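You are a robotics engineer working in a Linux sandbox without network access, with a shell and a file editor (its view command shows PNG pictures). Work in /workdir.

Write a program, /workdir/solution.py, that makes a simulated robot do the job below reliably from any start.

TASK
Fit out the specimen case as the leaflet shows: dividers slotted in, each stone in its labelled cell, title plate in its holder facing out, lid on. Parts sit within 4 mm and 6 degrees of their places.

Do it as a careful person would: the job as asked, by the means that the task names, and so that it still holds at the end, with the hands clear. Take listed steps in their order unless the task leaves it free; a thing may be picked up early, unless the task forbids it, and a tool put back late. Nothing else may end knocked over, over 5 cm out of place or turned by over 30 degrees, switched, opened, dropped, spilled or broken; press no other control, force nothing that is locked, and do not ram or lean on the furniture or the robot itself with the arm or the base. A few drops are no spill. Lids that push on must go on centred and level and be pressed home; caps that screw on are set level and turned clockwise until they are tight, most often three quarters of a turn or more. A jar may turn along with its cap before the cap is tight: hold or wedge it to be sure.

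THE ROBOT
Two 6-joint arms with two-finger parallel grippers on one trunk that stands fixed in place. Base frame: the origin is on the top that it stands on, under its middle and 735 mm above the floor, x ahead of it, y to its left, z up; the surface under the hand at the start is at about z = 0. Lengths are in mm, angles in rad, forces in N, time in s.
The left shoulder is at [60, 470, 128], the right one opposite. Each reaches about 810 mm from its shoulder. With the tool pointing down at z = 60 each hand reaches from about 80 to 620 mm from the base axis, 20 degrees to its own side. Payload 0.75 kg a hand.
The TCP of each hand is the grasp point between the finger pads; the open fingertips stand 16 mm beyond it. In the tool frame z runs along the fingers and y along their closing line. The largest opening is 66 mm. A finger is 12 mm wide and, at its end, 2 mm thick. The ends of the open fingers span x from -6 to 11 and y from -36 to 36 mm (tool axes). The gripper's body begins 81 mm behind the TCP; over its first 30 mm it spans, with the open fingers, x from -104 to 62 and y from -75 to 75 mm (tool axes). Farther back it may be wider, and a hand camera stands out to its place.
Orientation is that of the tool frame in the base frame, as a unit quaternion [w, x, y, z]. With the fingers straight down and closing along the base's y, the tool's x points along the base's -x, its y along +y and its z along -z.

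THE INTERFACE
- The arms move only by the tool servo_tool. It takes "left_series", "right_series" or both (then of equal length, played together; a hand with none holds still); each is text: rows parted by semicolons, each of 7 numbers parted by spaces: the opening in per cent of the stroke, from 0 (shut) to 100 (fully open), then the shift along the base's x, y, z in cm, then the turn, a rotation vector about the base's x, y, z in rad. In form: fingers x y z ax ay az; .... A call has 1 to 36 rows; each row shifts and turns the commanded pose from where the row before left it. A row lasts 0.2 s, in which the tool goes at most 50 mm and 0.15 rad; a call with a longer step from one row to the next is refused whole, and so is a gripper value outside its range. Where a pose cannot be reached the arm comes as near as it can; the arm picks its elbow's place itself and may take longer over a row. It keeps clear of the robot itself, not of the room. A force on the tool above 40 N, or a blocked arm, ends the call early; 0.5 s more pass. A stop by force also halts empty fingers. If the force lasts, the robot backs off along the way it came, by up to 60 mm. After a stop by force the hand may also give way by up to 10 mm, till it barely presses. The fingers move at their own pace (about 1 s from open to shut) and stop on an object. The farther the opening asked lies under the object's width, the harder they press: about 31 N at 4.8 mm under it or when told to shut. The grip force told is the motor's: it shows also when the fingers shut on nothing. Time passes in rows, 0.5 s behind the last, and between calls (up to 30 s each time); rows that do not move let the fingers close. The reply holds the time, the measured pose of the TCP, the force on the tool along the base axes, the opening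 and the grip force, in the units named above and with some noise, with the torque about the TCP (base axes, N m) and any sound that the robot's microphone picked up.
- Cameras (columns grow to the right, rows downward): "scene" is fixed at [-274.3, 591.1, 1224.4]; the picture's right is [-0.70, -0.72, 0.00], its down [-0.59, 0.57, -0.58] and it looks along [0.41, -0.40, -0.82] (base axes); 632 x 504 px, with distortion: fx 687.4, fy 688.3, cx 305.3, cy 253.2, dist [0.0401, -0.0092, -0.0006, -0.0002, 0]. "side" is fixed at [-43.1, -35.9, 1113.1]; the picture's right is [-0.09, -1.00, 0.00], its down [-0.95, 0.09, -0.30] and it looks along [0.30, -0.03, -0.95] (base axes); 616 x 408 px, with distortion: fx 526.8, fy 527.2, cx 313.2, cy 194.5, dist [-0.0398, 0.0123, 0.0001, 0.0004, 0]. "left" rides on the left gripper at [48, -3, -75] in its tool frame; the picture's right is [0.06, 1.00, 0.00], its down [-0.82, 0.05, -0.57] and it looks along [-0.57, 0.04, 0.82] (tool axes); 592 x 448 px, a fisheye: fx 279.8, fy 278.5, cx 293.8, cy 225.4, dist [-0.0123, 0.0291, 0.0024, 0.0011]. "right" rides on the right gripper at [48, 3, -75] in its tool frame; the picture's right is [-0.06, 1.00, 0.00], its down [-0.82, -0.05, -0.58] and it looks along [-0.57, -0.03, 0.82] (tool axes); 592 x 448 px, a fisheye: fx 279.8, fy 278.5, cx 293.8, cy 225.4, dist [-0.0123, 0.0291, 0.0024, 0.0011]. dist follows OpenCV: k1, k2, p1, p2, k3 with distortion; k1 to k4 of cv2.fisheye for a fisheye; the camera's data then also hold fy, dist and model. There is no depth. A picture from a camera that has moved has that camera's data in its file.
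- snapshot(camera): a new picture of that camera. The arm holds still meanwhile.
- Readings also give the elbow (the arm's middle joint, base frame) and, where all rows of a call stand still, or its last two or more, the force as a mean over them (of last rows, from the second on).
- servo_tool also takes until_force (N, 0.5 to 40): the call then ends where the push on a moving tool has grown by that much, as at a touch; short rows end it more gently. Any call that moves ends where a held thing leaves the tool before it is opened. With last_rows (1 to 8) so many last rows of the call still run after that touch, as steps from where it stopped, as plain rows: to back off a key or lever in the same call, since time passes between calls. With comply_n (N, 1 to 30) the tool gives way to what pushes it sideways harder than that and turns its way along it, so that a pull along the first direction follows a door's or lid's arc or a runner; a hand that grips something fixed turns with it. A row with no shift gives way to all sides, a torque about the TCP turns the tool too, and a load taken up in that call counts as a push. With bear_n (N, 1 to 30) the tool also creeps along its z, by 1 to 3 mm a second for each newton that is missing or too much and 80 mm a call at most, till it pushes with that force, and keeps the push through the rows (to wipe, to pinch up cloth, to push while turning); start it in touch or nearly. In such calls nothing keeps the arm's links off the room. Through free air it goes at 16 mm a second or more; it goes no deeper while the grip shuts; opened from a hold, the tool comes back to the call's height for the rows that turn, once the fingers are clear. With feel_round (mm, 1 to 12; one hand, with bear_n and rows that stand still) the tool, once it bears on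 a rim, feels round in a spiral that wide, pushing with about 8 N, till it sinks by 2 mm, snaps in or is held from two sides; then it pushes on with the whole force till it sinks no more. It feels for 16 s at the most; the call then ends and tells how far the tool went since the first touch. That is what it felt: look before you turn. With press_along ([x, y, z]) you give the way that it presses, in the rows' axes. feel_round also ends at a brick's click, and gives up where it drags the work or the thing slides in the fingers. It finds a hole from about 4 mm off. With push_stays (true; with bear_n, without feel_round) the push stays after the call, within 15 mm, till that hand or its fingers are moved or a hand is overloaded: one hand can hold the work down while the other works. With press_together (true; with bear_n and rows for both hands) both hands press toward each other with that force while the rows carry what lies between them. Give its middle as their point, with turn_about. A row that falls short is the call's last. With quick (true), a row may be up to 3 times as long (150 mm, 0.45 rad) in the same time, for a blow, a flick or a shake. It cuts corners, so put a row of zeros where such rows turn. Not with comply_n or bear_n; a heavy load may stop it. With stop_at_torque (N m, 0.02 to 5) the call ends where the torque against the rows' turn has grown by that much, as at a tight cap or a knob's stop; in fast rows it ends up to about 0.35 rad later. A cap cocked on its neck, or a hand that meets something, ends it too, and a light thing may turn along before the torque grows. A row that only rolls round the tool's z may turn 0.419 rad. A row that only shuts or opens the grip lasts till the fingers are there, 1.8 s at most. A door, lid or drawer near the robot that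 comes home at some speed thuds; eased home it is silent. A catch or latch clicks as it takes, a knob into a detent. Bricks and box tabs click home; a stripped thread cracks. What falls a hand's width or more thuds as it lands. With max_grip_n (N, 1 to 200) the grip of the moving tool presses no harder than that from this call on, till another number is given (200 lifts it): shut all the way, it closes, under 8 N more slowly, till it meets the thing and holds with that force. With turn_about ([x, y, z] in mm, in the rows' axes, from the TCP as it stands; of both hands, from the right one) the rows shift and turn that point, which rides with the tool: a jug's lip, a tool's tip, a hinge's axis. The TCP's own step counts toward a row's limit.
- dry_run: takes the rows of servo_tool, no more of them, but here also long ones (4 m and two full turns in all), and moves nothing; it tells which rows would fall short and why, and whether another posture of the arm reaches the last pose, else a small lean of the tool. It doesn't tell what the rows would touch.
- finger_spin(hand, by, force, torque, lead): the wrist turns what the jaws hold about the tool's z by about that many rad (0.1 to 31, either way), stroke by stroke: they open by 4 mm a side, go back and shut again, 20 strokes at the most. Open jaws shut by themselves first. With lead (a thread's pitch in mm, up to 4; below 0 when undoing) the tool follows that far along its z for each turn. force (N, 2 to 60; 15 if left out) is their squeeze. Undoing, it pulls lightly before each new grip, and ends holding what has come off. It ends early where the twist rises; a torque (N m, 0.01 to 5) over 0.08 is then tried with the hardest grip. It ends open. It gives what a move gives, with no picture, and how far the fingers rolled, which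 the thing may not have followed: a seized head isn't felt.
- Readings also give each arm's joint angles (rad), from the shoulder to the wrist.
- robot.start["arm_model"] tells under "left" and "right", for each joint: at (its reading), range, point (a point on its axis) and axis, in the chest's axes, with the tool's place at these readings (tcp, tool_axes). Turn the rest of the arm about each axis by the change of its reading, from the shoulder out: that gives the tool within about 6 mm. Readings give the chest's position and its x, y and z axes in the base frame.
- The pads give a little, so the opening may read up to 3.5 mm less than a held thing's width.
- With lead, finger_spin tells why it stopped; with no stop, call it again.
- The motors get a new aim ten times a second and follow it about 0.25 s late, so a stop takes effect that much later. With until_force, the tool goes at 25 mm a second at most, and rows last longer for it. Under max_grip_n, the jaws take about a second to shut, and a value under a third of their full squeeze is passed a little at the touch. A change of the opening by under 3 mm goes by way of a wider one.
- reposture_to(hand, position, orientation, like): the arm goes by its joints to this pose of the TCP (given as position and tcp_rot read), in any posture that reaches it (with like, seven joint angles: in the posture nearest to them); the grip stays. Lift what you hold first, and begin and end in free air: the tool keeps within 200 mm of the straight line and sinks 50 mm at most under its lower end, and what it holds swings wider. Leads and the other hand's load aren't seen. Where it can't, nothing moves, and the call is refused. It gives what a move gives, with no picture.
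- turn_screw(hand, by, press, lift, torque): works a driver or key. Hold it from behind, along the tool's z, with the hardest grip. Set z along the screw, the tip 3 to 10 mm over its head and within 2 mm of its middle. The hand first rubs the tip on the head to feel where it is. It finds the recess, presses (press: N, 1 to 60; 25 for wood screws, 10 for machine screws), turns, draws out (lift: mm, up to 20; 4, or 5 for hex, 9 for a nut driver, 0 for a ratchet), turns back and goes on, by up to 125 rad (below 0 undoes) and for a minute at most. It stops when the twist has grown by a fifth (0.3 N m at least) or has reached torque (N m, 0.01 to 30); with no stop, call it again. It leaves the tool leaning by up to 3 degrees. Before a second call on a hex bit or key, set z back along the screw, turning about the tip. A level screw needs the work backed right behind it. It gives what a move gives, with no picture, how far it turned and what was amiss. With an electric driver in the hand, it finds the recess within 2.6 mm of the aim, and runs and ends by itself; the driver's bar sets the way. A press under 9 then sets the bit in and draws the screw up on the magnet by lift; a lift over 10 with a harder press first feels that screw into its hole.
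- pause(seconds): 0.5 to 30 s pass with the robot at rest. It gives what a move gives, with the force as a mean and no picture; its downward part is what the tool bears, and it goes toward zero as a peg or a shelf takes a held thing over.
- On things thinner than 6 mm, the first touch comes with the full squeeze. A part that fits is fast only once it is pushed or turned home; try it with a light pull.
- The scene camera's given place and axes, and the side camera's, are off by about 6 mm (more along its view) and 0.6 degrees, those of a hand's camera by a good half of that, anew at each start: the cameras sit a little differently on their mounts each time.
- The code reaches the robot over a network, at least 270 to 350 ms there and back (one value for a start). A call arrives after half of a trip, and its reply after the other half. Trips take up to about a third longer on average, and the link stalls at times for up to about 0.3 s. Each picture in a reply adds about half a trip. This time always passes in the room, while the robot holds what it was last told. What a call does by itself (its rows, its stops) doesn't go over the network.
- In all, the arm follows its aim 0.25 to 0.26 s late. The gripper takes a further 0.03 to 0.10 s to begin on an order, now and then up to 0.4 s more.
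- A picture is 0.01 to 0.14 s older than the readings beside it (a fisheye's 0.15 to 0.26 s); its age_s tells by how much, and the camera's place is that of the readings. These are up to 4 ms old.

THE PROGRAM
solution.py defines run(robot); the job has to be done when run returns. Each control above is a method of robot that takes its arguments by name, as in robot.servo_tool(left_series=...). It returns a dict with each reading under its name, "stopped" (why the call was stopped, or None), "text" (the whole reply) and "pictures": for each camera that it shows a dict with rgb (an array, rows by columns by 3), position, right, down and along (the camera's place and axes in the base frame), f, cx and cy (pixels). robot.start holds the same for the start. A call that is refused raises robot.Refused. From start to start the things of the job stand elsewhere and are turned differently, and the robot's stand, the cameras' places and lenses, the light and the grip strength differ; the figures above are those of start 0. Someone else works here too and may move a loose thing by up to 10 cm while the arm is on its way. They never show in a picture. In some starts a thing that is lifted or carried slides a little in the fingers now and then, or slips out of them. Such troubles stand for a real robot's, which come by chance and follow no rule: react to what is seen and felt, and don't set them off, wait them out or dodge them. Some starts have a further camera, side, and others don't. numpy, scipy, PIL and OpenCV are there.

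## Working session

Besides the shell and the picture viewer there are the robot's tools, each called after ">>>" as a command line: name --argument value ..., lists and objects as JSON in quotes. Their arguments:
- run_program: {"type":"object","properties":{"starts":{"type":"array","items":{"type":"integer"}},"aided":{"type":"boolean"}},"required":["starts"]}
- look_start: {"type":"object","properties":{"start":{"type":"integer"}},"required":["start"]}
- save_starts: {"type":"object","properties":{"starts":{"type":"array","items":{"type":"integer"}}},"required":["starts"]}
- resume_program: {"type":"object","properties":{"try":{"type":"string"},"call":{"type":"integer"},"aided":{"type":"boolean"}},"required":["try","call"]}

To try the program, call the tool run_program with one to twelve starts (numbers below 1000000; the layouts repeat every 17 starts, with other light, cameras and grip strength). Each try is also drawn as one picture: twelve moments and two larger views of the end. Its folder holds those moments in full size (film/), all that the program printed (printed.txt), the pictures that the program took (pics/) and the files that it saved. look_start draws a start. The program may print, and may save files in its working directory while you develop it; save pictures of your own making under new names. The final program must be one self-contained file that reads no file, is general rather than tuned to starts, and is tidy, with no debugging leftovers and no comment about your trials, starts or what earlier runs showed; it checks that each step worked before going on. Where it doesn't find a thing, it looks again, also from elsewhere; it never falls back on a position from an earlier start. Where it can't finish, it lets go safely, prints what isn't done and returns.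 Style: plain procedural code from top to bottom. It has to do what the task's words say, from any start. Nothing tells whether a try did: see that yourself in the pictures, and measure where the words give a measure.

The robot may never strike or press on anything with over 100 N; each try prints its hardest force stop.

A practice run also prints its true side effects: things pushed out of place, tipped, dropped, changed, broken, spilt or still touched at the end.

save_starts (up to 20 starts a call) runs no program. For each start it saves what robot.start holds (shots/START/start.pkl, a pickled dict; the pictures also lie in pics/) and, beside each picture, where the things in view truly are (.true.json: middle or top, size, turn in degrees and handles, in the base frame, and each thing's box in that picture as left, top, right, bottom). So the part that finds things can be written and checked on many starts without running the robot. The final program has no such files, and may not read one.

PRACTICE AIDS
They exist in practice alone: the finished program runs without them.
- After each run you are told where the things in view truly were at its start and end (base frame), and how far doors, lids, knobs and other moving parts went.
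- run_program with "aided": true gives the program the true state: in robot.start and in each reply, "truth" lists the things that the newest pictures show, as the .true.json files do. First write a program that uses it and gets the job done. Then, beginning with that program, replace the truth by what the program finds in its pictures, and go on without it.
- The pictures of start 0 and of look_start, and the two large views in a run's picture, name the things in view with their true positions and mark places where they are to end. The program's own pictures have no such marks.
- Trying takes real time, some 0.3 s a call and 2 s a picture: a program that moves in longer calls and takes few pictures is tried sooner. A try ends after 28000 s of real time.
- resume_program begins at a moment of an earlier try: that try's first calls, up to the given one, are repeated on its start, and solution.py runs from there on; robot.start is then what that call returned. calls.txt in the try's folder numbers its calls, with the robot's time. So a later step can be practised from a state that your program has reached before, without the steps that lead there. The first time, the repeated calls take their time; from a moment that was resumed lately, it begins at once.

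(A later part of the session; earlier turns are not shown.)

```bash
cd /workdir; ls; ls parts dev; wc -l parts/*.py
```

```text
dev
parts
parts_012
parts_015
parts_016
parts_017
pics
runs
shots
solution.py
start0
v
dev:
build.py
c20.py
c21.py
cal0.pkl
cal1.pkl
cal8.pkl
calib.pkl
clean.py
cov.npz
cov.py
cov2.py
d1.py
d2.py
d3.py
d4.py
d5.py
d6.py
devlog.py
e20.py
e21.py
e22.py
e23.py
e24.py
e25.py
e26.py
e27.py
e28.py
ed.py
f1.py
f2.py
f3.py
f4.py
fingers.pkl
g1.py
g2.py
g3.py
g4.py
g5.py
g6.py
g7.py
g8.py
geo.py
k1.py
k10.py
k11.py
k12.py
k13.py
k14.py
k15.py
k16.py
k2.py
k3.py
k4.py
k5.py
k6.py
k7.py
k8.py
k9.py
kin.py
lib.py
m1.py
m2.py
m3.py
m4.py
mini.py
mock.py
n1.py
n2.py
n3.py
n4.py
n5.py
p1.py
p2.py
p3.py
probe.pkl
q1.py
q2.py
q3.py
q4.py
q5.py
q6.py
q7.py
q8.py
q9.py
r1.py
r2.py
r3.py
r4.py
r5.py
r6.py
r7.py
r8.py
recal.pkl
ringfit.py
ringposes.pkl
rl.py
s1.py
s2.py
s9.py
sight.pkl
stonefeat.pkl
t1.py
t2.py
t3.py
t4.py
t5.py
t6.py
t7.py
t8.py
t9.py
u.py
v.py
w1.py
w2.py
w3.py
w4.py
x1.py
x2.py
x3.py
x4.py
x5.py

parts:
10_geometry.py
20_arms.py
30_room.py
40_pictures.py
45_shapes.py
50_fit.py
60_calibrate.py
70_search.py
75_stones.py
80_locate.py
85_plan.py
90_steps.py
95_run.py
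    96 parts/10_geometry.py
   197 parts/20_arms.py
   185 parts/30_room.py
   163 parts/40_pictures.py
   108 parts/45_shapes.py
   111 parts/50_fit.py
   172 parts/60_calibrate.py
    97 parts/70_search.py
   225 parts/75_stones.py
   208 parts/80_locate.py
   230 parts/85_plan.py
   412 parts/90_steps.py
    38 parts/95_run.py
  2242 total
```

```bash
cd /workdir; cat parts/75_stones.py; cat dev/k12.py; cat dev/k13.py; cat dev/k16.py
```

```text
# --------------------------------------------------------------------------
# Finding the stones and telling them apart
# --------------------------------------------------------------------------

TONE_MIX = np.float32([[1, -1, 0], [0, -1, 1], [1 / 3, 1 / 3, 1 / 3]])
MAT_TINT, WOOD_TINT, CARD_TINT = np.array([(-0.17, 0.03), (0.14, -0.2), (0.01, -0.03)])

# In the order of the cells: length, width and height; redness, blueness and lightness; and how
# much those three vary with the light.
STONES = {
    'amethyst': ((37, 31, 27), (0.42, 0.93, -0.25), (0.08, 0.12, 0.2)),
    'pyrite': ((33, 27, 25), (0.07, -0.66, 0.3), (0.1, 0.35, 0.6)),
    'malachite': ((39, 30, 21), (-0.94, -0.41, -0.18), (0.14, 0.08, 0.2)),
    'quartz crystal': ((41, 24, 20), (-0.02, 0.07, 0.66), (0.05, 0.06, 0.22)),
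    'jasper': ((36, 30, 23), (1.05, -0.15, -0.38), (0.14, 0.08, 0.2)),
    'ammonite': ((39, 37, 16), (0.23, -0.25, 0.07), (0.06, 0.07, 0.2)),
    'sodalite': ((36, 31, 25), (-0.36, 0.7, -0.06), (0.09, 0.12, 0.2)),
    'sulphur': ((35, 31, 26), (0.04, -0.96, 0.38), (0.05, 0.16, 0.22)),
    'obsidian': ((36, 28, 22), (-0.02, 0.11, -0.94), (0.06, 0.07, 0.3)),
    'rose quartz': ((35, 30, 25), (0.18, 0.14, 0.59), (0.07, 0.06, 0.2)),
    'fossil urchin': ((38, 36, 22), (-0.04, 0.06, 0.47), (0.05, 0.06, 0.2)),
    'carnelian': ((38, 27, 21), (0.51, -0.86, 0.03), (0.11, 0.12, 0.2))}


def tones(shot, frame, size, scale):
    """A plan view in logarithms of redness, blueness and lightness; the card counts as white."""
    image, valid = plan_view(shot, frame, size, scale)
    return cv2.transform(np.log(image + 8), TONE_MIX) - arms[shot['hand']]['white'], valid


def learn_white(shots, card):
    """Take each camera's colour cast from the white card."""
    for hand in HANDS:
        arms[hand]['white'] = np.float32(0)
        views = [tones(shot, card, (120, 180), 3) for shot in shots if shot['hand'] == hand]
        arms[hand]['white'] = np.median(np.vstack([view[valid] for view, valid in views]),
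                                        axis=0) * np.float32([1, 1, 0])


def is_ground(view):
    return np.minimum(length(view[..., :2] - MAT_TINT), length(view[..., :2] - WOOD_TINT)) < 0.14


def stone_spots(shots, middle, size, avoid):
    """Places, best first, where something of a stone's size stands out from table or mat."""
    frame = shift(*middle, 15)
    points = plan_points(frame, size, 4)
    free = ~covered(points, avoid, 5)
    angles = np.arange(12) * np.pi / 6
    steps = np.rint(np.c_[np.cos(angles), np.sin(angles)] * 7).astype(int)
    total, weight = 0, 0.1
    for shot in shots:
        view, valid = tones(shot, frame, size, 2)
        view = cv2.resize(view, points.shape[1::-1], interpolation=cv2.INTER_AREA)
        view = cv2.GaussianBlur(view, (0, 0), 0.9)
        share = nearness(shot, points)
        valid = valid[::2, ::2] & free & (share > 0.02)
        valid[valid] = ~hidden(camera_pose(shot)[:3, 3], points[valid], set(things) - set(avoid))
        valid = cv2.erode(np.uint8(valid), np.ones((3, 3))) > 0
        known = np.array([np.roll(valid, step, (0, 1)) for step in steps])
        ground = np.array([np.roll(is_ground(view), step, (0, 1)) for step in steps]) & known
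        contrasts = [length((view - np.roll(view, step, (0, 1))) * np.float32([1, 1, 0.5]))
                     for step in steps]
        contrast = np.sort(np.where(known, contrasts, 9), axis=0)[1]
        share *= valid & (known.sum(axis=0) > 6)
        total = total + share * contrast / (contrast + 0.15) * np.minimum(ground.sum(axis=0) / 6, 1)
        weight = weight + share
    score = cv2.GaussianBlur(total / weight, (0, 0), 1.3)
    spots = []
    while score.max() > 0.17 and len(spots) < 50:
        spots.append(points[np.unravel_index(score.argmax(), score.shape)])
        score[length(points - spots[-1]) < 30] = 0
    return spots


def best_ring(scores):
    """For each ray (row), the step (column) at which a smooth closed line gains the most."""
    rays, steps = scores.shape
    bend = 0.035 * np.subtract.outer(np.arange(steps), np.arange(steps)) ** 2
    total, sources = np.zeros(steps), []
    for row in np.tile(scores, (2, 1)):
        sources.append((total - bend).argmax(axis=1))
        total = (total - bend).max(axis=1) + row
    line = [total.argmax()]
    for source in sources[:0:-1]:
        line.append(source[line[-1]])
    return np.roll(line[::-1][rays // 2:rays // 2 + rays], rays // 2)


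def stone_outline(shot, middle):
    """Trace the stone that lies about here: its middle, its widths, its colours; or None."""
    angles, radii = np.arange(48) * np.pi / 24, np.arange(0, 32, 0.5)
    rays = np.c_[np.cos(angles), np.sin(angles)]
    for _ in range(3):
        view, valid = tones(shot, shift(*middle), (66, 66), 0.5)
        pixels = 65.5 + 2 * rays[:, None] * radii[:, None]
        polar = sample(cv2.GaussianBlur(view, (0, 0), 1.2), pixels)
        valid = sample(np.uint8(valid), pixels, cv2.INTER_NEAREST) > 0
        if valid[:, :40].mean() < 0.97:
            return None
        ground = polar[:, -10:].mean(axis=1)
        change = polar - ground[:, None]
        tint, light = length(change[..., :2]), change[..., 2]
        unlike = (tint / 0.12) ** 2 + (light / np.where(light > 0, 0.2, 0.45)) ** 2
        unlike = cv2.blur(np.float32(unlike / (unlike + 1)), (7, 1))
        edge = length(np.gradient(polar, axis=1) * [1, 1, 0.6]) ** 2
        edge = edge / (edge + 0.025 ** 2)
        scores = edge + np.roll(unlike, 4, axis=1) - np.roll(unlike, -5, axis=1)
        line = 14 + best_ring(scores[:, 14:54])
        hull = cv2.convexHull(np.float32(rays * radii[line, None]))
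        moments = cv2.moments(hull)
        offset = np.array([moments['m10'], moments['m01'], 0]) / moments['m00']
        middle = middle + offset
        if length(offset) < 1.5:
            break
    inside = polar[(radii < 0.8 * radii[line, None]) & (radii > 2)]
    on_wood = ground[:, 0] - ground[:, 1] > 0.07
    return {'middle': middle, 'widths': np.ptp(hull[:, 0] @ rays[:24].T, axis=0),
            'near': nearness(shot, middle), 'eye': camera_pose(shot)[:3, 3],
            'closed': np.sort(scores[np.arange(48), line])[:32].mean(),
            'free': is_ground(ground).mean(),
            'tone': np.median(inside, axis=0) - (0, 0, np.median(ground[:, 2] - 0.3 * on_wood))}


def outline_in_case(name, shot):
    """Find a stone that lies in the case by its colour: its middle and its widths; or None."""
    size, tone, variation = STONES[name]
    frame, eye = things['case']['pose'] @ shift(z=0.7 * size[2]), camera_pose(shot)[:3, 3]
    view, valid = tones(shot, frame, (180, 240), 2)
    points = plan_points(frame, (180, 240), 2)
    on_card = eye + (points[valid] - eye) * (eye[2] - CARD_HEIGHT - 1) / (eye[2] - frame[2, 3])
    valid[valid] = ~hidden(eye, on_card, STONES)
    for other in STONES:
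        if 'seat' in things.get(other, {}):
            valid &= length(points - things[other]['pose'][:3, 3]) > 26
    valid = cv2.erode(np.float32(valid), np.ones((3, 3)))
    if valid.sum() < 100:
        return None
    view = cv2.GaussianBlur(view, (0, 0), 0.7)
    view[..., 2] -= np.percentile(view[valid > 0, 2], 60) - 0.35
    stony = np.exp(-0.5 * length((view - tone) / np.add(variation, (0, 0, 0.3))) ** 2)
    bare = np.exp(-0.5 * length((view[..., :2] - CARD_TINT) / (0.035, 0.06)) ** 2)
    likeness = valid * stony / (stony + bare + 0.01)
    score = cv2.GaussianBlur(likeness, (0, 0), 3.5) / cv2.GaussianBlur(valid, (0, 0), 3.5).clip(0.8)
    score += 0.2 * (length((points - things[name]['pose'][:3, 3])[..., :2]) < 22)
    print('   in case', name, score.max().round(2))
    if score.max() < 0.55:
        return None
    near = length(points - points[np.unravel_index(score.argmax(), score.shape)]) < 23
    weights, angles = likeness[near] ** 2, np.arange(24) * np.pi / 24
    long_axis = np.linalg.eigh(np.cov(points[near, :2].T, aweights=weights))[1][:, 1]
    angles -= np.arctan2(long_axis[1], long_axis[0])
    return {'middle': np.average(points[near], axis=0, weights=weights), 'eye': eye,
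            'widths': np.hypot(size[0] * np.cos(angles), size[1] * np.sin(angles))}


def mismatch(name, outline):
    """How unlike a traced outline is to the named stone."""
    size, tone, variation = STONES[name]
    blur = 2.0 + 6 * (1 - outline['near'])
    misses = np.r_[(outline['tone'] - tone) / variation,
                   (outline['widths'].max() - size[0]) / (1.5 * blur),
                   (outline['widths'].min() - size[1]) / blur]
    vagueness = np.log(np.divide(variation, (0.07, 0.1, 0.2))).sum() / 2
    doubt = 12 * max(1.1 - outline['closed'], 0) + np.interp(outline['free'], (0.5, 0.75), (3, 0))
    return 3 * np.log1p(misses ** 2 / 5).sum() + vagueness + doubt


def support_height(points):
    """The height of what lies under some points: the case's card, the mat or the table."""
    return np.select([footprint(things[name]['pose'], things[name]['shape']['boxes'], points, 0)
                      for name in ('case', 'mat')], [CARD_HEIGHT, MAT_TOP], 0)


def note_stone(name, outline):
    """Enter a stone among the things; its frame's y runs the way in which it is narrowest."""
    widths, height = outline['widths'], STONES[name][0][2]
    narrowest = widths.argmin()
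    widths = np.roll(widths, -narrowest)
    middle, eye = outline['middle'], outline['eye']
    level = support_height(middle + grid((-7, 0, 7), (-7, 0, 7), [0])).mean() + height / 2
    middle = eye + (middle - eye) * (level - eye[2]) / (middle[2] - eye[2])
    shape = make_shape([(0, 0, 0, widths[12] / 2 - 1, widths[0] / 2 - 1, height / 2)])
    things[name] = {'shape': shape, 'widths': widths,
                    'pose': shift(*middle) @ turn('z', narrowest * np.pi / 24 - np.pi / 2)}
    doubted.discard(name)


def stone_costs(names, seen):
    """The mismatch of each name with a stone's outlines; the clearer views count for more."""
    return np.average([[mismatch(name, outline) for name in names] for outline in seen], axis=0,
                      weights=[outline['near'] / length(outline['eye'] - outline['middle']) ** 3
                               for outline in seen])


def find_stones(names, shots, middle=TABLE_MIDDLE, size=TABLE_SIZE):
    """Share out the names among the stones that the pictures show and that have none yet."""
    avoid = [name for name in things if name not in (*names, *doubted, 'mat')]
    sightings = []
    for spot in stone_spots(shots, middle, size, avoid):
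        views = [shot for shot in sorted(shots, key=lambda shot: -nearness(shot, spot))
                 if nearness(shot, spot) > 0.1 and in_view(shot, spot[None])[0]
                 and not hidden(camera_pose(shot)[:3, 3], spot[None], names)[0]]
        outlines = filter(None, (stone_outline(shot, spot) for shot in views))
        seen = list(itertools.islice(outlines, 3))
        if not seen or any(length(seen[0]['middle'] - other[0]['middle']) < 18
                           for other in sightings):
            continue
        best, second = np.sort(stone_costs(STONES, seen))[:2]
        if best < 9 and (best > 4 or second < best + 4 or seen[0]['near'] < 0.5):
            spot = seen[0]['middle']
            with contextlib.suppress(Trouble):
                shot = look(nearest_hand(spot), spot, spot + (0, 0, 200), names)
                seen = [*filter(None, [stone_outline(shot, spot)]), *seen]
        if best < 9:
            sightings.append(seen)
    costs = np.full((len(names), len(sightings) + len(names)), 8.0)
    for column, seen in enumerate(sightings):
        costs[:, column] = stone_costs(names, seen)
    for row, column in zip(*linear_sum_assignment(costs)):
        if column < len(sightings):
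            note_stone(names[row], sightings[column][0])
            print('   %s %.1f next %.1f/%.1f' % (names[row], costs[row, column], np.sort(np.delete(costs[row], column))[0], np.sort(np.delete(costs[:, column], row), axis=0)[:1].sum()), things[names[row]]['pose'][:3, 3].round())


"""collect polar-ready views of true stones and junk spots"""
from rl import *
D=[]
for d in runs(12,16):
    L=load(d);ex=[m for m in L['marks'] if m[0]=='explored']
    if not ex: continue
    restore(ex[0][2]);P={k:things[k]['pose'][:3,3].copy() for k in STONES if k in things}
    if d.endswith('109'): P['quartz crystal']=np.array([201,-55,10.])
    S=[getshot(L,i) for i in range(len(L['shots'])) if L['shots'][i][0]['call']<=ex[0][1]]
    n0=len([s for s in S if s['call']<=78]) if ex[0][1]<130 else len([s for s in S if s['call']<=156])
    avoid=[k for k in things if k not in (*STONES,'mat')]
    spots=stone_spots(S[max(0,n0-36):n0],TABLE_MIDDLE,TABLE_SIZE,avoid)
    items=[]
    for sp in spots:
        nm=[k for k in P if length((P[k]-sp)[:2])<17]
        if not nm and any(length((P[k]-sp)[:2])<45 for k in P): continue
        vs=[i for i in sorted(range(max(0,n0-36),len(S)),key=lambda i:-nearness(S[i],sp)) if nearness(S[i],sp)>.1 and in_view(S[i],sp+20*CORNERS).all() and not hidden(camera_pose(S[i])[:3,3],sp[None],STONES)[0]]
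        items.append((nm[0] if nm else None,sp,[(i,i>=n0) for i in vs]))
    conf=[]
    for l in open(d+'/diag.txt'):
        w=l.split()
        if len(w)>2 and w[1]=='confirm' and '[' not in l and not d.endswith('101'):
            i=shot_at(L,int(w[0]));k=' '.join(w[2:-1]);conf.append((k,L['shots'][i][1]['things'][k]['pose'][:3,3],i))
    D.append(dict(dir=d,P=P,items=items,conf=conf))
    print(d,len(spots),len([1 for x in items if x[0]]),[k for k in P if k not in [x[0] for x in items]],flush=True)
pickle.dump(D,open('/tmp/k12.pkl','wb'))
from rl import *
import sys
D=pickle.load(open('/tmp/k12.pkl','rb'))
def collect(tr):
    R=[]
    for e in D:
        L=load(e['dir']);at(L,'explored');C={}
        def g(i):
            if i not in C: C[i]=getshot(L,i)
            return C[i]
        for rank,(nm,sp,vs) in enumerate(e['items']):
            for i,close in vs[:5]:
                o=tr(g(i),sp)
                if o: R.append(dict(run=e['dir'][-12:],nm=nm,rank=rank,i=i,kind='close' if close else 'far',o=o,P=e['P'].get(nm),sp=sp))
        for nm,p,i in e['conf']:
            o=tr(g(i),p)
            if o: R.append(dict(run=e['dir'][-12:],nm=nm,rank=-1,i=i,kind='conf',o=o,P=p,sp=p))
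    return R
def square(o):
    w=o['widths'];return 2*abs(np.fft.rfft(w)[2])/w.sum()
def report(R):
    for nm in STONES:
        rs=[r for r in R if r['nm']==nm];m=np.array([mismatch(nm,r['o']) for r in rs]);sq=np.array([square(r['o']) for r in rs if r['o']['near']>.5])
        oth=np.array([min(mismatch(k,r['o']) for k in STONES if k!=nm) for r in rs])
        print('%-15s'%nm,len(rs),'m50/90/98',np.percentile(m,(50,90,98)).round(1),'>5:',(m>5).sum(),'wrong',(oth<m).sum(),'sq',np.percentile(sq,(2,10,50,90,98)).round(3),'maxrank',max(r['rank'] for r in rs))
    j=np.array([min(mismatch(k,r['o']) for k in STONES) for r in R if not r['nm']]);print('junk',len(j),[(t,(j<t).sum()) for t in (2,3,4,5,7,9)])
if __name__=='__main__':
    np.set_printoptions(precision=3)
    R=collect(stone_outline);pickle.dump(R,open('/tmp/k13.pkl','wb'));report(R)
from k13 import *
R=pickle.load(open('/tmp/k15_1.pkl','rb'));N=list(STONES)
SQ=dict.fromkeys(N,(.028,.011));SQ.update({'pyrite':(.064,.014),'sea urchin':(.007,.007),'ammonite':(.007,.007),'quartz crystal':(.038,.011)})
def m1(k,o,sq=1,fr=1):
    blur=(2+6*(1-o['near']))/3
    return mismatch(k,o)+sq*3*np.log1p(((square(o)-SQ[k][0])/.01/blur)**2/5)+fr*15*max(.75-o['free'],0)
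def ev(m,filt,use_close=True,lim=8):
    out=[];junkmin=[];tmax=[]
    for run in dict.fromkeys(r['run'] for r in R):
        S=[]
        for rank in range(50):
            rs=[r for r in R if r['run']==run and r['rank']==rank]
            seen=[r['o'] for r in rs if r['kind']=='close'][:use_close]+[r['o'] for r in rs if r['kind']=='far'][:3]
            if not seen or any(length(seen[0]['middle']-s[1][0]['middle'])<18 for s in S): continue
            c=np.array([[m(k,o) for k in N] for o in seen]);w=np.array([o['near']/length(o['eye']-o['middle'])**3 for o in seen])
            if filt: w=w*np.exp(-(c.min(1)-c.min())/filt)
            c=np.average(c,0,w)
            if c.min()<9: S.append((rs[0]['nm'],seen,c))
        C=np.c_[np.array([s[2] for s in S]).T,np.full((12,12),float(lim))]
        a,b=linear_sum_assignment(C);tot=C[a,b].sum()
        for i,j in zip(a,b):
            C2=C.copy();C2[i,j]=99;x,y=linear_sum_assignment(C2);mg=C2[x,y].sum()-tot
            ok=j<len(S) and S[j][0]==N[i]
            out.append((mg if ok else -mg-.01,run[-3:],N[i],C[i,j]))
        junkmin+=[s[2].min() for s in S if not s[0]]
    out.sort();print(' ',[(round(float(o[0]),1),o[1],o[2][:6]) for o in out[:7]],'true max',np.sort([o[3] for o in out])[-4:].round(1),'junk',np.sort(junkmin)[:4].round(1),(np.array(junkmin)<8).sum())
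for name,m in (('orig',mismatch),('sq',lambda k,o:m1(k,o,1,0)),('sq+free',m1)):
    for filt in (0,4):
        for cl in (1,0):
            print(name,filt,cl,end='');ev(m,filt,cl)
c=np.array([[mismatch(r['nm'],r['o']),m1(r['nm'],r['o'])] for r in R if r['kind']=='conf']);print(np.sort(c,0)[-8:].T)
```

```bash
cd /workdir; cat parts/70_search.py parts/80_locate.py
```

```text
# --------------------------------------------------------------------------
# Searching for things by their outlines
# --------------------------------------------------------------------------

TABLE_MIDDLE, TABLE_SIZE = (380, 0), (768, 1344)


def nearness(shot, points):
    """The weight of a picture for some points: highest where it looks squarely down on them."""
    rays = camera_pose(shot)[:3, 3] - points
    return np.float32(np.maximum(rays[..., 2], 0) / length(rays)) ** 5


def footprint(pose, boxes, points, margin):
    """Which points lie over some boxes, seen from above."""
    corners = np.vstack([part[:3] + (part[3:] + 0.1) * CORNERS for part in boxes])
    outline = cv2.convexHull(np.float32(apply(pose, corners)[:, :2]))[:, 0]
    inside = np.ones(points.shape[:-1], bool)
    for corner, side in zip(outline, np.roll(outline, -1, axis=0) - outline):
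        beyond = (points[inside][:, :2] - corner) @ (side[::-1] * [1, -1])
        inside[inside] = beyond < margin * length(side)
    return inside


def covered(points, names, margin, blocks=()):
    """Which points lie over one of these things or blocks, or over a foot of the robot."""
    places = [(things[name]['pose'], things[name]['shape']['boxes']) for name in names]
    places += [(np.eye(4), np.array(foot)) for foot in (FIXTURES, *STANDS.values())]
    return np.any([footprint(*place, points, margin) for place in (*places, *blocks)], axis=0)


def plan_edges(shots, frame, size):
    """The edges in a level plane that the pictures agree on, as vectors of twice their angle."""
    points = plan_points(frame, size, 8)
    total, weight = 0, 0.1
    for shot in shots:
        image, valid = plan_view(shot, frame, size, 1.0)
        image = np.log(cv2.GaussianBlur(image, (0, 0), 0.7) + 10)
        dx, dy = (cv2.Sobel(image, -1, order, 1 - order, scale=0.125) for order in (1, 0))
        vectors = cv2.merge([cv2.transform(part, np.ones((1, 3)))
                             for part in (dy * dy - dx * dx, -2 * dx * dy)])
        share = cv2.resize(nearness(shot, points), size) * valid
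        vectors *= (share / (cv2.magnitude(*cv2.split(vectors)) + 0.04 ** 2))[..., None]
        total, weight = total + vectors, weight + share
    total = total / weight[..., None]
    return total - cv2.blur(total, (21, 21))


def search(shape, lie, shots, middle, size, avoid):
    """Likely poses of a shape that lies like this, but is shifted and turned on the table."""
    middles, halves = apply(lie, shape['edges'][:, :3]), shape['edges'][:, 3:6] @ lie[:3, :3].T
    levels, counts = np.unique(middles[:, 2].round(1), return_counts=True)
    level = levels[counts > len(middles) / 10].max()
    top = np.flatnonzero(np.abs(middles[:, 2] - level) < 0.1)
    top = top[::1 + len(top) // 70]
    frame = shift(*middle, level)
    vectors = cv2.GaussianBlur(plan_edges(shots, frame, size), (0, 0), 1.0)
    vectors = cv2.resize(vectors, None, fx=0.5, fy=0.5, interpolation=cv2.INTER_AREA)
    points = plan_points(frame, size, 2)
    vectors[covered(points, avoid, 6)] = 0
    reach = int(length(middles[top, :2]).max() / 2) + 2
    across, diagonal = (np.pad(layer, reach) for layer in cv2.split(vectors))
    rows, columns = vectors.shape[:2]
    directions = (2 * np.arctan2(halves[top, 1], halves[top, 0]) + 1).round(3) % 6.283 - 1
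    best, best_angle = np.zeros((2, rows, columns), np.float32)
    for angle in np.arange(-np.pi / 2, np.pi / 2, max(1.6 / reach, 0.015)):
        score = np.zeros((rows, columns), np.float32)
        steps = np.rint(apply(turn('z', angle), middles[top]) / 2).astype(int) + reach
        for direction in np.unique(directions.round(2)):
            doubled = direction + 2 * angle
            layer = cv2.addWeighted(across, np.cos(doubled), diagonal, np.sin(doubled), 0)
            for x, y, _ in steps[directions.round(2) == direction]:
                score += layer[y:y + rows, x:x + columns]
        best_angle[score > best] = angle
        np.maximum(best, score, out=best)
    poses = []
    for _ in range(12):
        column, row = cv2.minMaxLoc(best)[3]
        poses.append(shift(*points[row, column, :2]) @ turn('z', best_angle[row, column]) @ lie)
        core = np.percentile(middles[top, :2], (15, 85), axis=0).T
        best[footprint(poses[-1] @ inverse(lie), [box(*core, (0, 0))], points, 8)
             & (np.abs(np.sin(best_angle - best_angle[row, column])) < 0.3)] = 0
    return poses


def in_view(shot, points):
    pixels = project(shot, apply(inverse(camera_pose(shot)), points))
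    return sample(open_view(shot), pixels[None], cv2.INTER_NEAREST)[0]


def best_views(shots, shape, pose, count):
    """The pictures that show a shape best."""
    points = apply(pose, shape['edges'][::3, :3])
    return sorted(shots, key=lambda shot: -(
        in_view(shot, points) / length(points - camera_pose(shot)[:3, 3])).sum())[:count]


# --------------------------------------------------------------------------
# Knowing where everything is
# --------------------------------------------------------------------------

LONG_DIVIDERS = ('first long divider', 'second long divider')
SHORT_DIVIDERS = ('first short divider', 'second short divider', 'third short divider')
DIVIDERS = LONG_DIVIDERS + SHORT_DIVIDERS
STRIPS = (*DIVIDERS, 'title plate')
FURNITURE = ('leaflet', 'shelf')
SHAPES = {'case': CASE, 'mat': MAT, 'leaflet': LEAFLET, 'shelf': SHELF, 'lid': LID,
          **dict.fromkeys(LONG_DIVIDERS, LONG_DIVIDER),
          **dict.fromkeys(SHORT_DIVIDERS, SHORT_DIVIDER), 'title plate': PLATE}
HALF_TURN = turn('z', np.pi)


def note(name, pose):
    """Enter where a part is; what sits in the case goes along with it."""
    things.setdefault(name, {'shape': SHAPES[name]})['pose'] = pose
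    doubted.discard(name)
    for thing in things.values():
        if name == 'case' and 'seat' in thing:
            thing['pose'] = pose @ thing['seat']


def shape_of(name):
    return SHAPES.get(name) or things[name]['shape']


def half_size(name):
    return shape_of(name)['boxes'][0, 3:]


def foot_depth(name):
    """How far a thing reaches down from its frame."""
    return (shape_of(name)['boxes'][:, 5] - shape_of(name)['boxes'][:, 2]).max()


def roll_of(pose):
    """How far a strip has rolled about its length from standing upright."""
    return np.arctan2(pose[2, 1], pose[2, 2])


def note_rest(name):
    """Enter the blocks between which a strip stands."""
    half_length, _, half_height = half_size(name)
    spans = [(-26, 26)] if name == 'title plate' else [
        (side * (half_length - 35), side * (half_length - 15)) for side in (-1, 1)]
    rests.append((things[name]['pose'] @ shift(z=-half_height),
                  np.array([box(span, (-14, 14), (0, 9.8)) for span in spans])))


def same_way(name, pose):
    """A pose, turned so that the part's ends have not changed places since it was last seen."""
    return pose @ HALF_TURN if pose[:3, 0] @ things[name]['pose'][:3, 0] < 0 else pose


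def search_level(name, shots, middle=TABLE_MIDDLE, size=TABLE_SIZE):
    """The best pose for a part that stands level on the mat or on the table, and its quality."""
    shape = SHAPES[name]
    avoid = [other for other, thing in things.items() if other not in (name, *doubted)
             and (other != 'mat' or name == 'leaflet') and 'seat' not in thing]
    skip = [other for other in things if other not in avoid]
    spread = (3, 12, 0.5, 0.1, 1, 1) if name == 'leaflet' else (3, 2, 0.3, 0.1, 0.1, 1)
    best = np.eye(4), 0.0
    for level in [0] if name in ('mat', 'leaflet') else [MAT_TOP, 0]:
        poses = search(shape, shift(z=level + foot_depth(name)), shots, middle, size, avoid)
        if name in things:
            poses = [same_way(name, pose) for pose in poses]
        best = max(best, *(fit(shape, pose, best_views(shots, shape, pose, 4), spread, skip)
                           for pose in poses), key=lambda found: found[1])
        print('   find', name, round(best[1], 2), best[0][:3, 3].round(), round(np.degrees(heading(best[0]))))
        if best[1] > 0.68:
            break
    return best


def likelihood(name, pose, shots):
    """How well (0 to 1) a part could lie like this, and show in the pictures."""
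    part = SHAPES[name]['boxes'][0]
    points = apply(pose, part[:3] + part[3:] * grid((-1, -0.5, 0, 0.5, 1), (-1, 1), (-1, 1)))
    if covered(points, filter(is_known, FURNITURE), 15).mean() > 0.3:
        return 0.0
    above = (points[:, 2] - support_height(points)).min()
    shown = np.mean([in_view(shot, points) for shot in shots])
    return (np.interp(above, (-6, -2, 3, 45, 55), (0, 1, 1, 0.85, 0)) * min(0.4 + shown, 1)
            * (0.9 if pose[2, 2] < -0.7 else 1))


def search_fallen(name, shots, middle=TABLE_MIDDLE, size=TABLE_SIZE):
    """The best pose for a part that may lie any way up or across other things, and its quality."""
    shape, avoid = SHAPES[name], list(filter(is_known, FURNITURE))
    shots = [without(shot, filter(is_known, things)) for shot in shots]
    lies = [shift(z=level) @ turn('x', roll) for level in (12, 24, 38, 52, 64)
            for roll in ((0, np.pi / 2) if name in STRIPS else [0])]
    poses = [pose for lie in lies for pose in search(shape, lie, shots, middle, size, avoid)[:4]]
    spread = np.array([6, 5, 5, 15 if name in STRIPS else 5, 5, 5])
    for scale, keep, rolls in ((1, 10, (0, -0.7, 0.7)), (0.7, 5, (0, np.pi)), (0.3, 1, ())):
        found = []
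        for pose in poses:
            views = best_views(shots, shape, pose, 4)
            pose, quality = fit(shape, pose, views, spread * scale, things)
            found.append((pose, quality * likelihood(name, pose, views)))
        found = sorted(found, key=lambda fitted: -fitted[1])[:keep]
        poses = [pose @ turn('x', roll * (name in STRIPS)) for pose, _ in found for roll in rolls]
    print('   fallen', name, round(found[0][1], 2), found[0][0][:3, 3].round(), np.degrees([heading(found[0][0]), roll_of(found[0][0]), found[0][0][2, 0]]).round())
    return found[0]


def find_part(name, shots, *region):
    """Enter a part if the pictures show it; one that has been handled may lie any way up."""
    pose, quality = search_level(name, shots, *region)
    found = quality > 0.45
    if name in things and name in (*STRIPS, 'lid'):
        # The edges of the case are easily taken for those of a part beside it.
        at_case = covered(apply(pose, SHAPES[name]['edges'][:, :3]), ['case'], 20)
        found = quality > 0.56 and at_case.mean() < 0.5
        fallen, fallen_quality = search_fallen(name, shots, *region)
        if fallen_quality > max(0.42, found * quality):
            pose, found = same_way(name, fallen), True
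    if found:
        note(name, pose)


def find(name, shots, *region):
    if name not in STONES:
        return find_part(name, shots, *region)
    find_stones([name], shots, *region)
    for shot in shots:
        if name in doubted and (outline := outline_in_case(name, shot)):
            note_stone(name, outline)


def is_known(name):
    return name in things and name not in doubted


def find_again(name):
    """Look round the place where a thing was last seen, then over the whole table."""
    if name in things:
        middle, shots = np.r_[things[name]['pose'][:2, 3], 25], []
        for aside in ((0, 60, 0), (0, -60, 0), (-70, 0, 0), (60, 0, 0)):
            with contextlib.suppress(Trouble):
                spot = middle + aside
                shots.append(look(nearest_hand(middle), spot, spot + (-40, 0, 270), things))
        if shots:
            find(name, shots, middle[:2], (480, 480))
    for height in (300, 350):
        if not is_known(name):
            find(name, [shot for hand in free_hands() for shot in survey(hand, height)])
    if not is_known(name):
        raise Lost(f'the {name} is nowhere to be seen')


def refit(name, pose, shots, spread, slides=(0,)):
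    """Fit a part where it is thought to be, unless it shows clearly better farther off."""
    near = fit(SHAPES[name], pose, shots, spread, [name])
    far = max((fit(SHAPES[name], pose @ shift(along), shots, np.multiply(spread, 2.5), [name])
               for along in slides), key=lambda found: found[1])
    return far if far[1] > near[1] + 0.04 else near


def confirm(name, shot):
    """Make a thing's place exact from a close picture, in which it has to show where expected."""
    pose = things[name]['pose']
    if name in STONES and support_height(pose[None, :3, 3])[0] == CARD_HEIGHT:
        if outline := outline_in_case(name, shot):
            return note_stone(name, outline)
    elif name in STONES:
        outline = stone_outline(shot, pose[:3, 3])
        print('   confirm', name, outline and round(mismatch(name, outline), 1))
        if outline and mismatch(name, outline) < 7:
            return note_stone(name, outline)
    else:
        spread = np.r_[2 * length(pose[:2, :3].T), 0.7 * np.abs(pose[2, :3])]
        if name == 'case':
            pose = shift(*pose[:2, 3], CARD_HEIGHT) @ turn('z', heading(pose))
            spread = 2, 2, 1, 0.2, 0.2, 0.7
        pose, quality = fit(SHAPES[name], pose, [shot], spread, [name])
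        print('   confirm', name, round(quality, 2), (gap(things[name]['pose'], pose) * [1, 1, 1, 57, 57, 57]).round(1))
        # The lid's frame hides most of the case's edges from the hand that holds it.
        if quality > (0.33 if arms[shot['hand']]['held'] == 'lid' else 0.45):
            return note(name, pose)
    doubted.add(name)
    raise Trouble(f'the {name} is not where it was')


def explore():
    """Look over the table, learn the arms' errors and find the things of the job."""
    # Until it has been seen, the space beyond the hands counts as taken.
    things['unseen'] = {'pose': np.eye(4), 'shape': make_shape(
        [box((495, 700), (-260, 260), (0, 310)), box((600, 850), (-260, -900), (0, 150))],
        screens=[])}
    shots, card_shots, card = calibrate()
    learn_white(card_shots, card)
    unseen = things.pop('unseen')
    note('case', card @ shift(-RING_OFFSET))
    find_part('mat', shots)
    if not is_known('mat'):
        raise Trouble('the mat was not found')
    find_part('leaflet', shots, things['mat']['pose'][:2, 3] + (270, 0), (304, 800))
    note('shelf', things['mat']['pose'] @ turn('z', np.pi * (things['mat']['pose'][0, 0] < 0)))
    for name in ('lid', *STRIPS):
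        find_part(name, shots)
    for name in filter(is_known, STRIPS):
        note_rest(name)
    if not is_known('leaflet'):
        things['unseen'] = unseen
    find_stones(list(STONES), shots + card_shots)
```

```bash
cd /workdir/dev; cat rl.py; cat c21.py; ls ../runs | tr '\n' ' '; du -sh ../runs; df -h /workdir | tail -1
```

```text
"""offline access to a run's log"""
import pickle,glob,os,copy,time,json,numpy as np,cv2,u,lib
from lib import *
np.set_printoptions(suppress=True,linewidth=220,precision=2)
def rundir(r,s=None): return sorted(glob.glob(f'/workdir/runs/{r:03d}_start{"*" if s is None else s}'))[0]
def runs(*rs): return [d for r in rs for d in sorted(glob.glob(f'/workdir/runs/{r:03d}_start*'),key=lambda d:int(d.split('start')[-1]))]
def load(d): 
    L=pickle.load(open(d+'/log.pkl','rb'));L['dir']=d;L['files']=sorted((f for f in glob.glob(d+'/pics/*t.png') if not os.path.basename(f).startswith('000_')),key=lambda f:int(os.path.basename(f).split('_')[0]));assert len(L['files'])>=len(L['shots']);return L
def restore(st):
    st=copy.deepcopy(st);st['things']={k.replace('sea urchin','fossil urchin'):v for k,v in st['things'].items()}
    for k,v in (('arms',arms),('things',things),('session',session)): v.clear();v.update(st[k])
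    doubted.clear();doubted.update(st.get('doubted',()));rests[:]=st.get('rests',[]);failed_grasps[:]=st.get('failed',[])
def getshot(L,i):
    s=dict(L['shots'][i][0]);s.pop('open',None);s.setdefault('correction',np.eye(4));s['rgb']=cv2.imread(L['files'][i])[...,::-1].copy();return s
def shot_at(L,call): return [i for i,(s,_) in enumerate(L['shots']) if s['call']==call][0]
def at(L,name): restore([m for m in L['marks'] if m[0]==name][0][2])
def draw(shot,items,k=1,gam=.7):
    im=(255*(shot['rgb']/255.)**gam).astype(np.uint8)
    if k!=1: im=cv2.resize(im,None,fx=k,fy=k,interpolation=cv2.INTER_CUBIC)
    cam=camera_pose(shot)
    for shape,pose,col in items:
        e=shape['edges'];ok=~behind(apply(inverse(pose),cam[:3,3]),e[:,:3],shape['screens'],.3)
        for a,b in zip(*[(project(shot,apply(inverse(cam)@pose,e[ok,:3]+s*e[ok,3:6]*.7))+.5)*k-.5 for s in (-1,1)]):
            cv2.line(im,np.int32(a*16).tolist(),np.int32(b*16).tolist(),col,1,cv2.LINE_AA,4)
    return im
def rel(a,b): return gap(np.eye(4),inverse(a)@b)*[1,1,1,57.3,57.3,57.3]
def vec(T): return rel(np.eye(4),T)
def readings(L,c):
    take_readings(L['calls'][c-1][2])
"""replay explore on logged pictures"""
from rl import *
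import sys,io,contextlib,re
def replay(d):
    L=load(d);restore(L['shots'][0][1]);S=[getshot(L,i) for i in range(len(L['shots'])) if L['shots'][i][0]['call']<=110]
    n=len([s for s in S if s['call']<=78]);shots=S[:n-16];card,cs=find_card(shots);cs=cs+S[n-16:n]
    ex=[m for m in L['marks'] if m[0]=='explored'];old=ex[0][2] if ex else None
    extra=[s for s in S[n:] if ex and s['call']<=ex[0][1]]
    looks=[]
    def m_look(hand,p,eye,skip=()):
        c=[s for s in extra if length(camera_pose(s)[:2,3]-p[:2])<130 and in_view(s,p[None])[0] and np.degrees(np.arccos((inverse(camera_pose(s))@np.r_[p,1])[2]/length(camera_pose(s)[:3,3]-p)))<30]
        looks.append(bool(c))
        if not c: raise Trouble('x')
        return c[0]
    def m_cal():
        c=learn_errors(cs,card)
        for s in S: s.pop('open',None)
        return shots,cs[4:],c
    lib.look,lib.calibrate=m_look,m_cal
    things.clear();o=io.StringIO()
    with contextlib.redirect_stdout(o): explore()
    t=o.getvalue().splitlines()
    print(d[-12:],[l.strip() for l in t if 'calib' in l or 'leaflet' in l],'looks',len(looks),sum(looks),'missing',[k for k in STONES if k not in things])
    if old:
        print('    moved',{k:round(float(length(things[k]['pose'][:2,3]-v['pose'][:2,3]))) for k,v in old['things'].items() if k in things and length(things[k]['pose'][:2,3]-v['pose'][:2,3])>3},'derr',[np.abs((arms[h]['errors']-old['arms'][h]['errors'])/ERROR_SIZE).max().round(2) for h in HANDS],[l.split('[')[0].strip() for l in t if 'next' in l and (lambda m:min(float(m[2]),float(m[3]))-float(m[1])<1.5 or float(m[1])>4)(re.search(r'([\d.-]+) next ([\d.]+)/([\d.]+)',l))],flush=True)
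for d in runs(int(sys.argv[1])):
    try: replay(d)
    except Exception as e: print(d,repr(e))
002_start3 003_start0 004_start0 005_start0 005_start1 005_start8 006_start0 006_start3 007_start0 007_start1 007_start2 007_start3 007_start4 007_start5 007_start6 007_start7 007_start8 008_start1 008_start2 008_start4 009_start10 009_start3 009_start9 010_start10 010_start3 010_start9 011_start10 011_start3 011_start9 012_start11 012_start12 012_start13 012_start14 012_start15 012_start16 012_start3 012_start6 012_start9 013_start0 013_start1 014_start12 015_start17 015_start20 015_start23 015_start25 015_start26 015_start28 015_start29 015_start32 015_start33 016_start100 016_start101 016_start102 016_start103 016_start104 016_start105 016_start106 016_start107 016_start108 016_start109 017_start110 017_start111 017_start112 017_start113 017_start114 017_start115 017_start116 017_start117 017_start118 017_start119 3.3G	../runs
/dev/vda        252G  5.1G   77G   7% /
```

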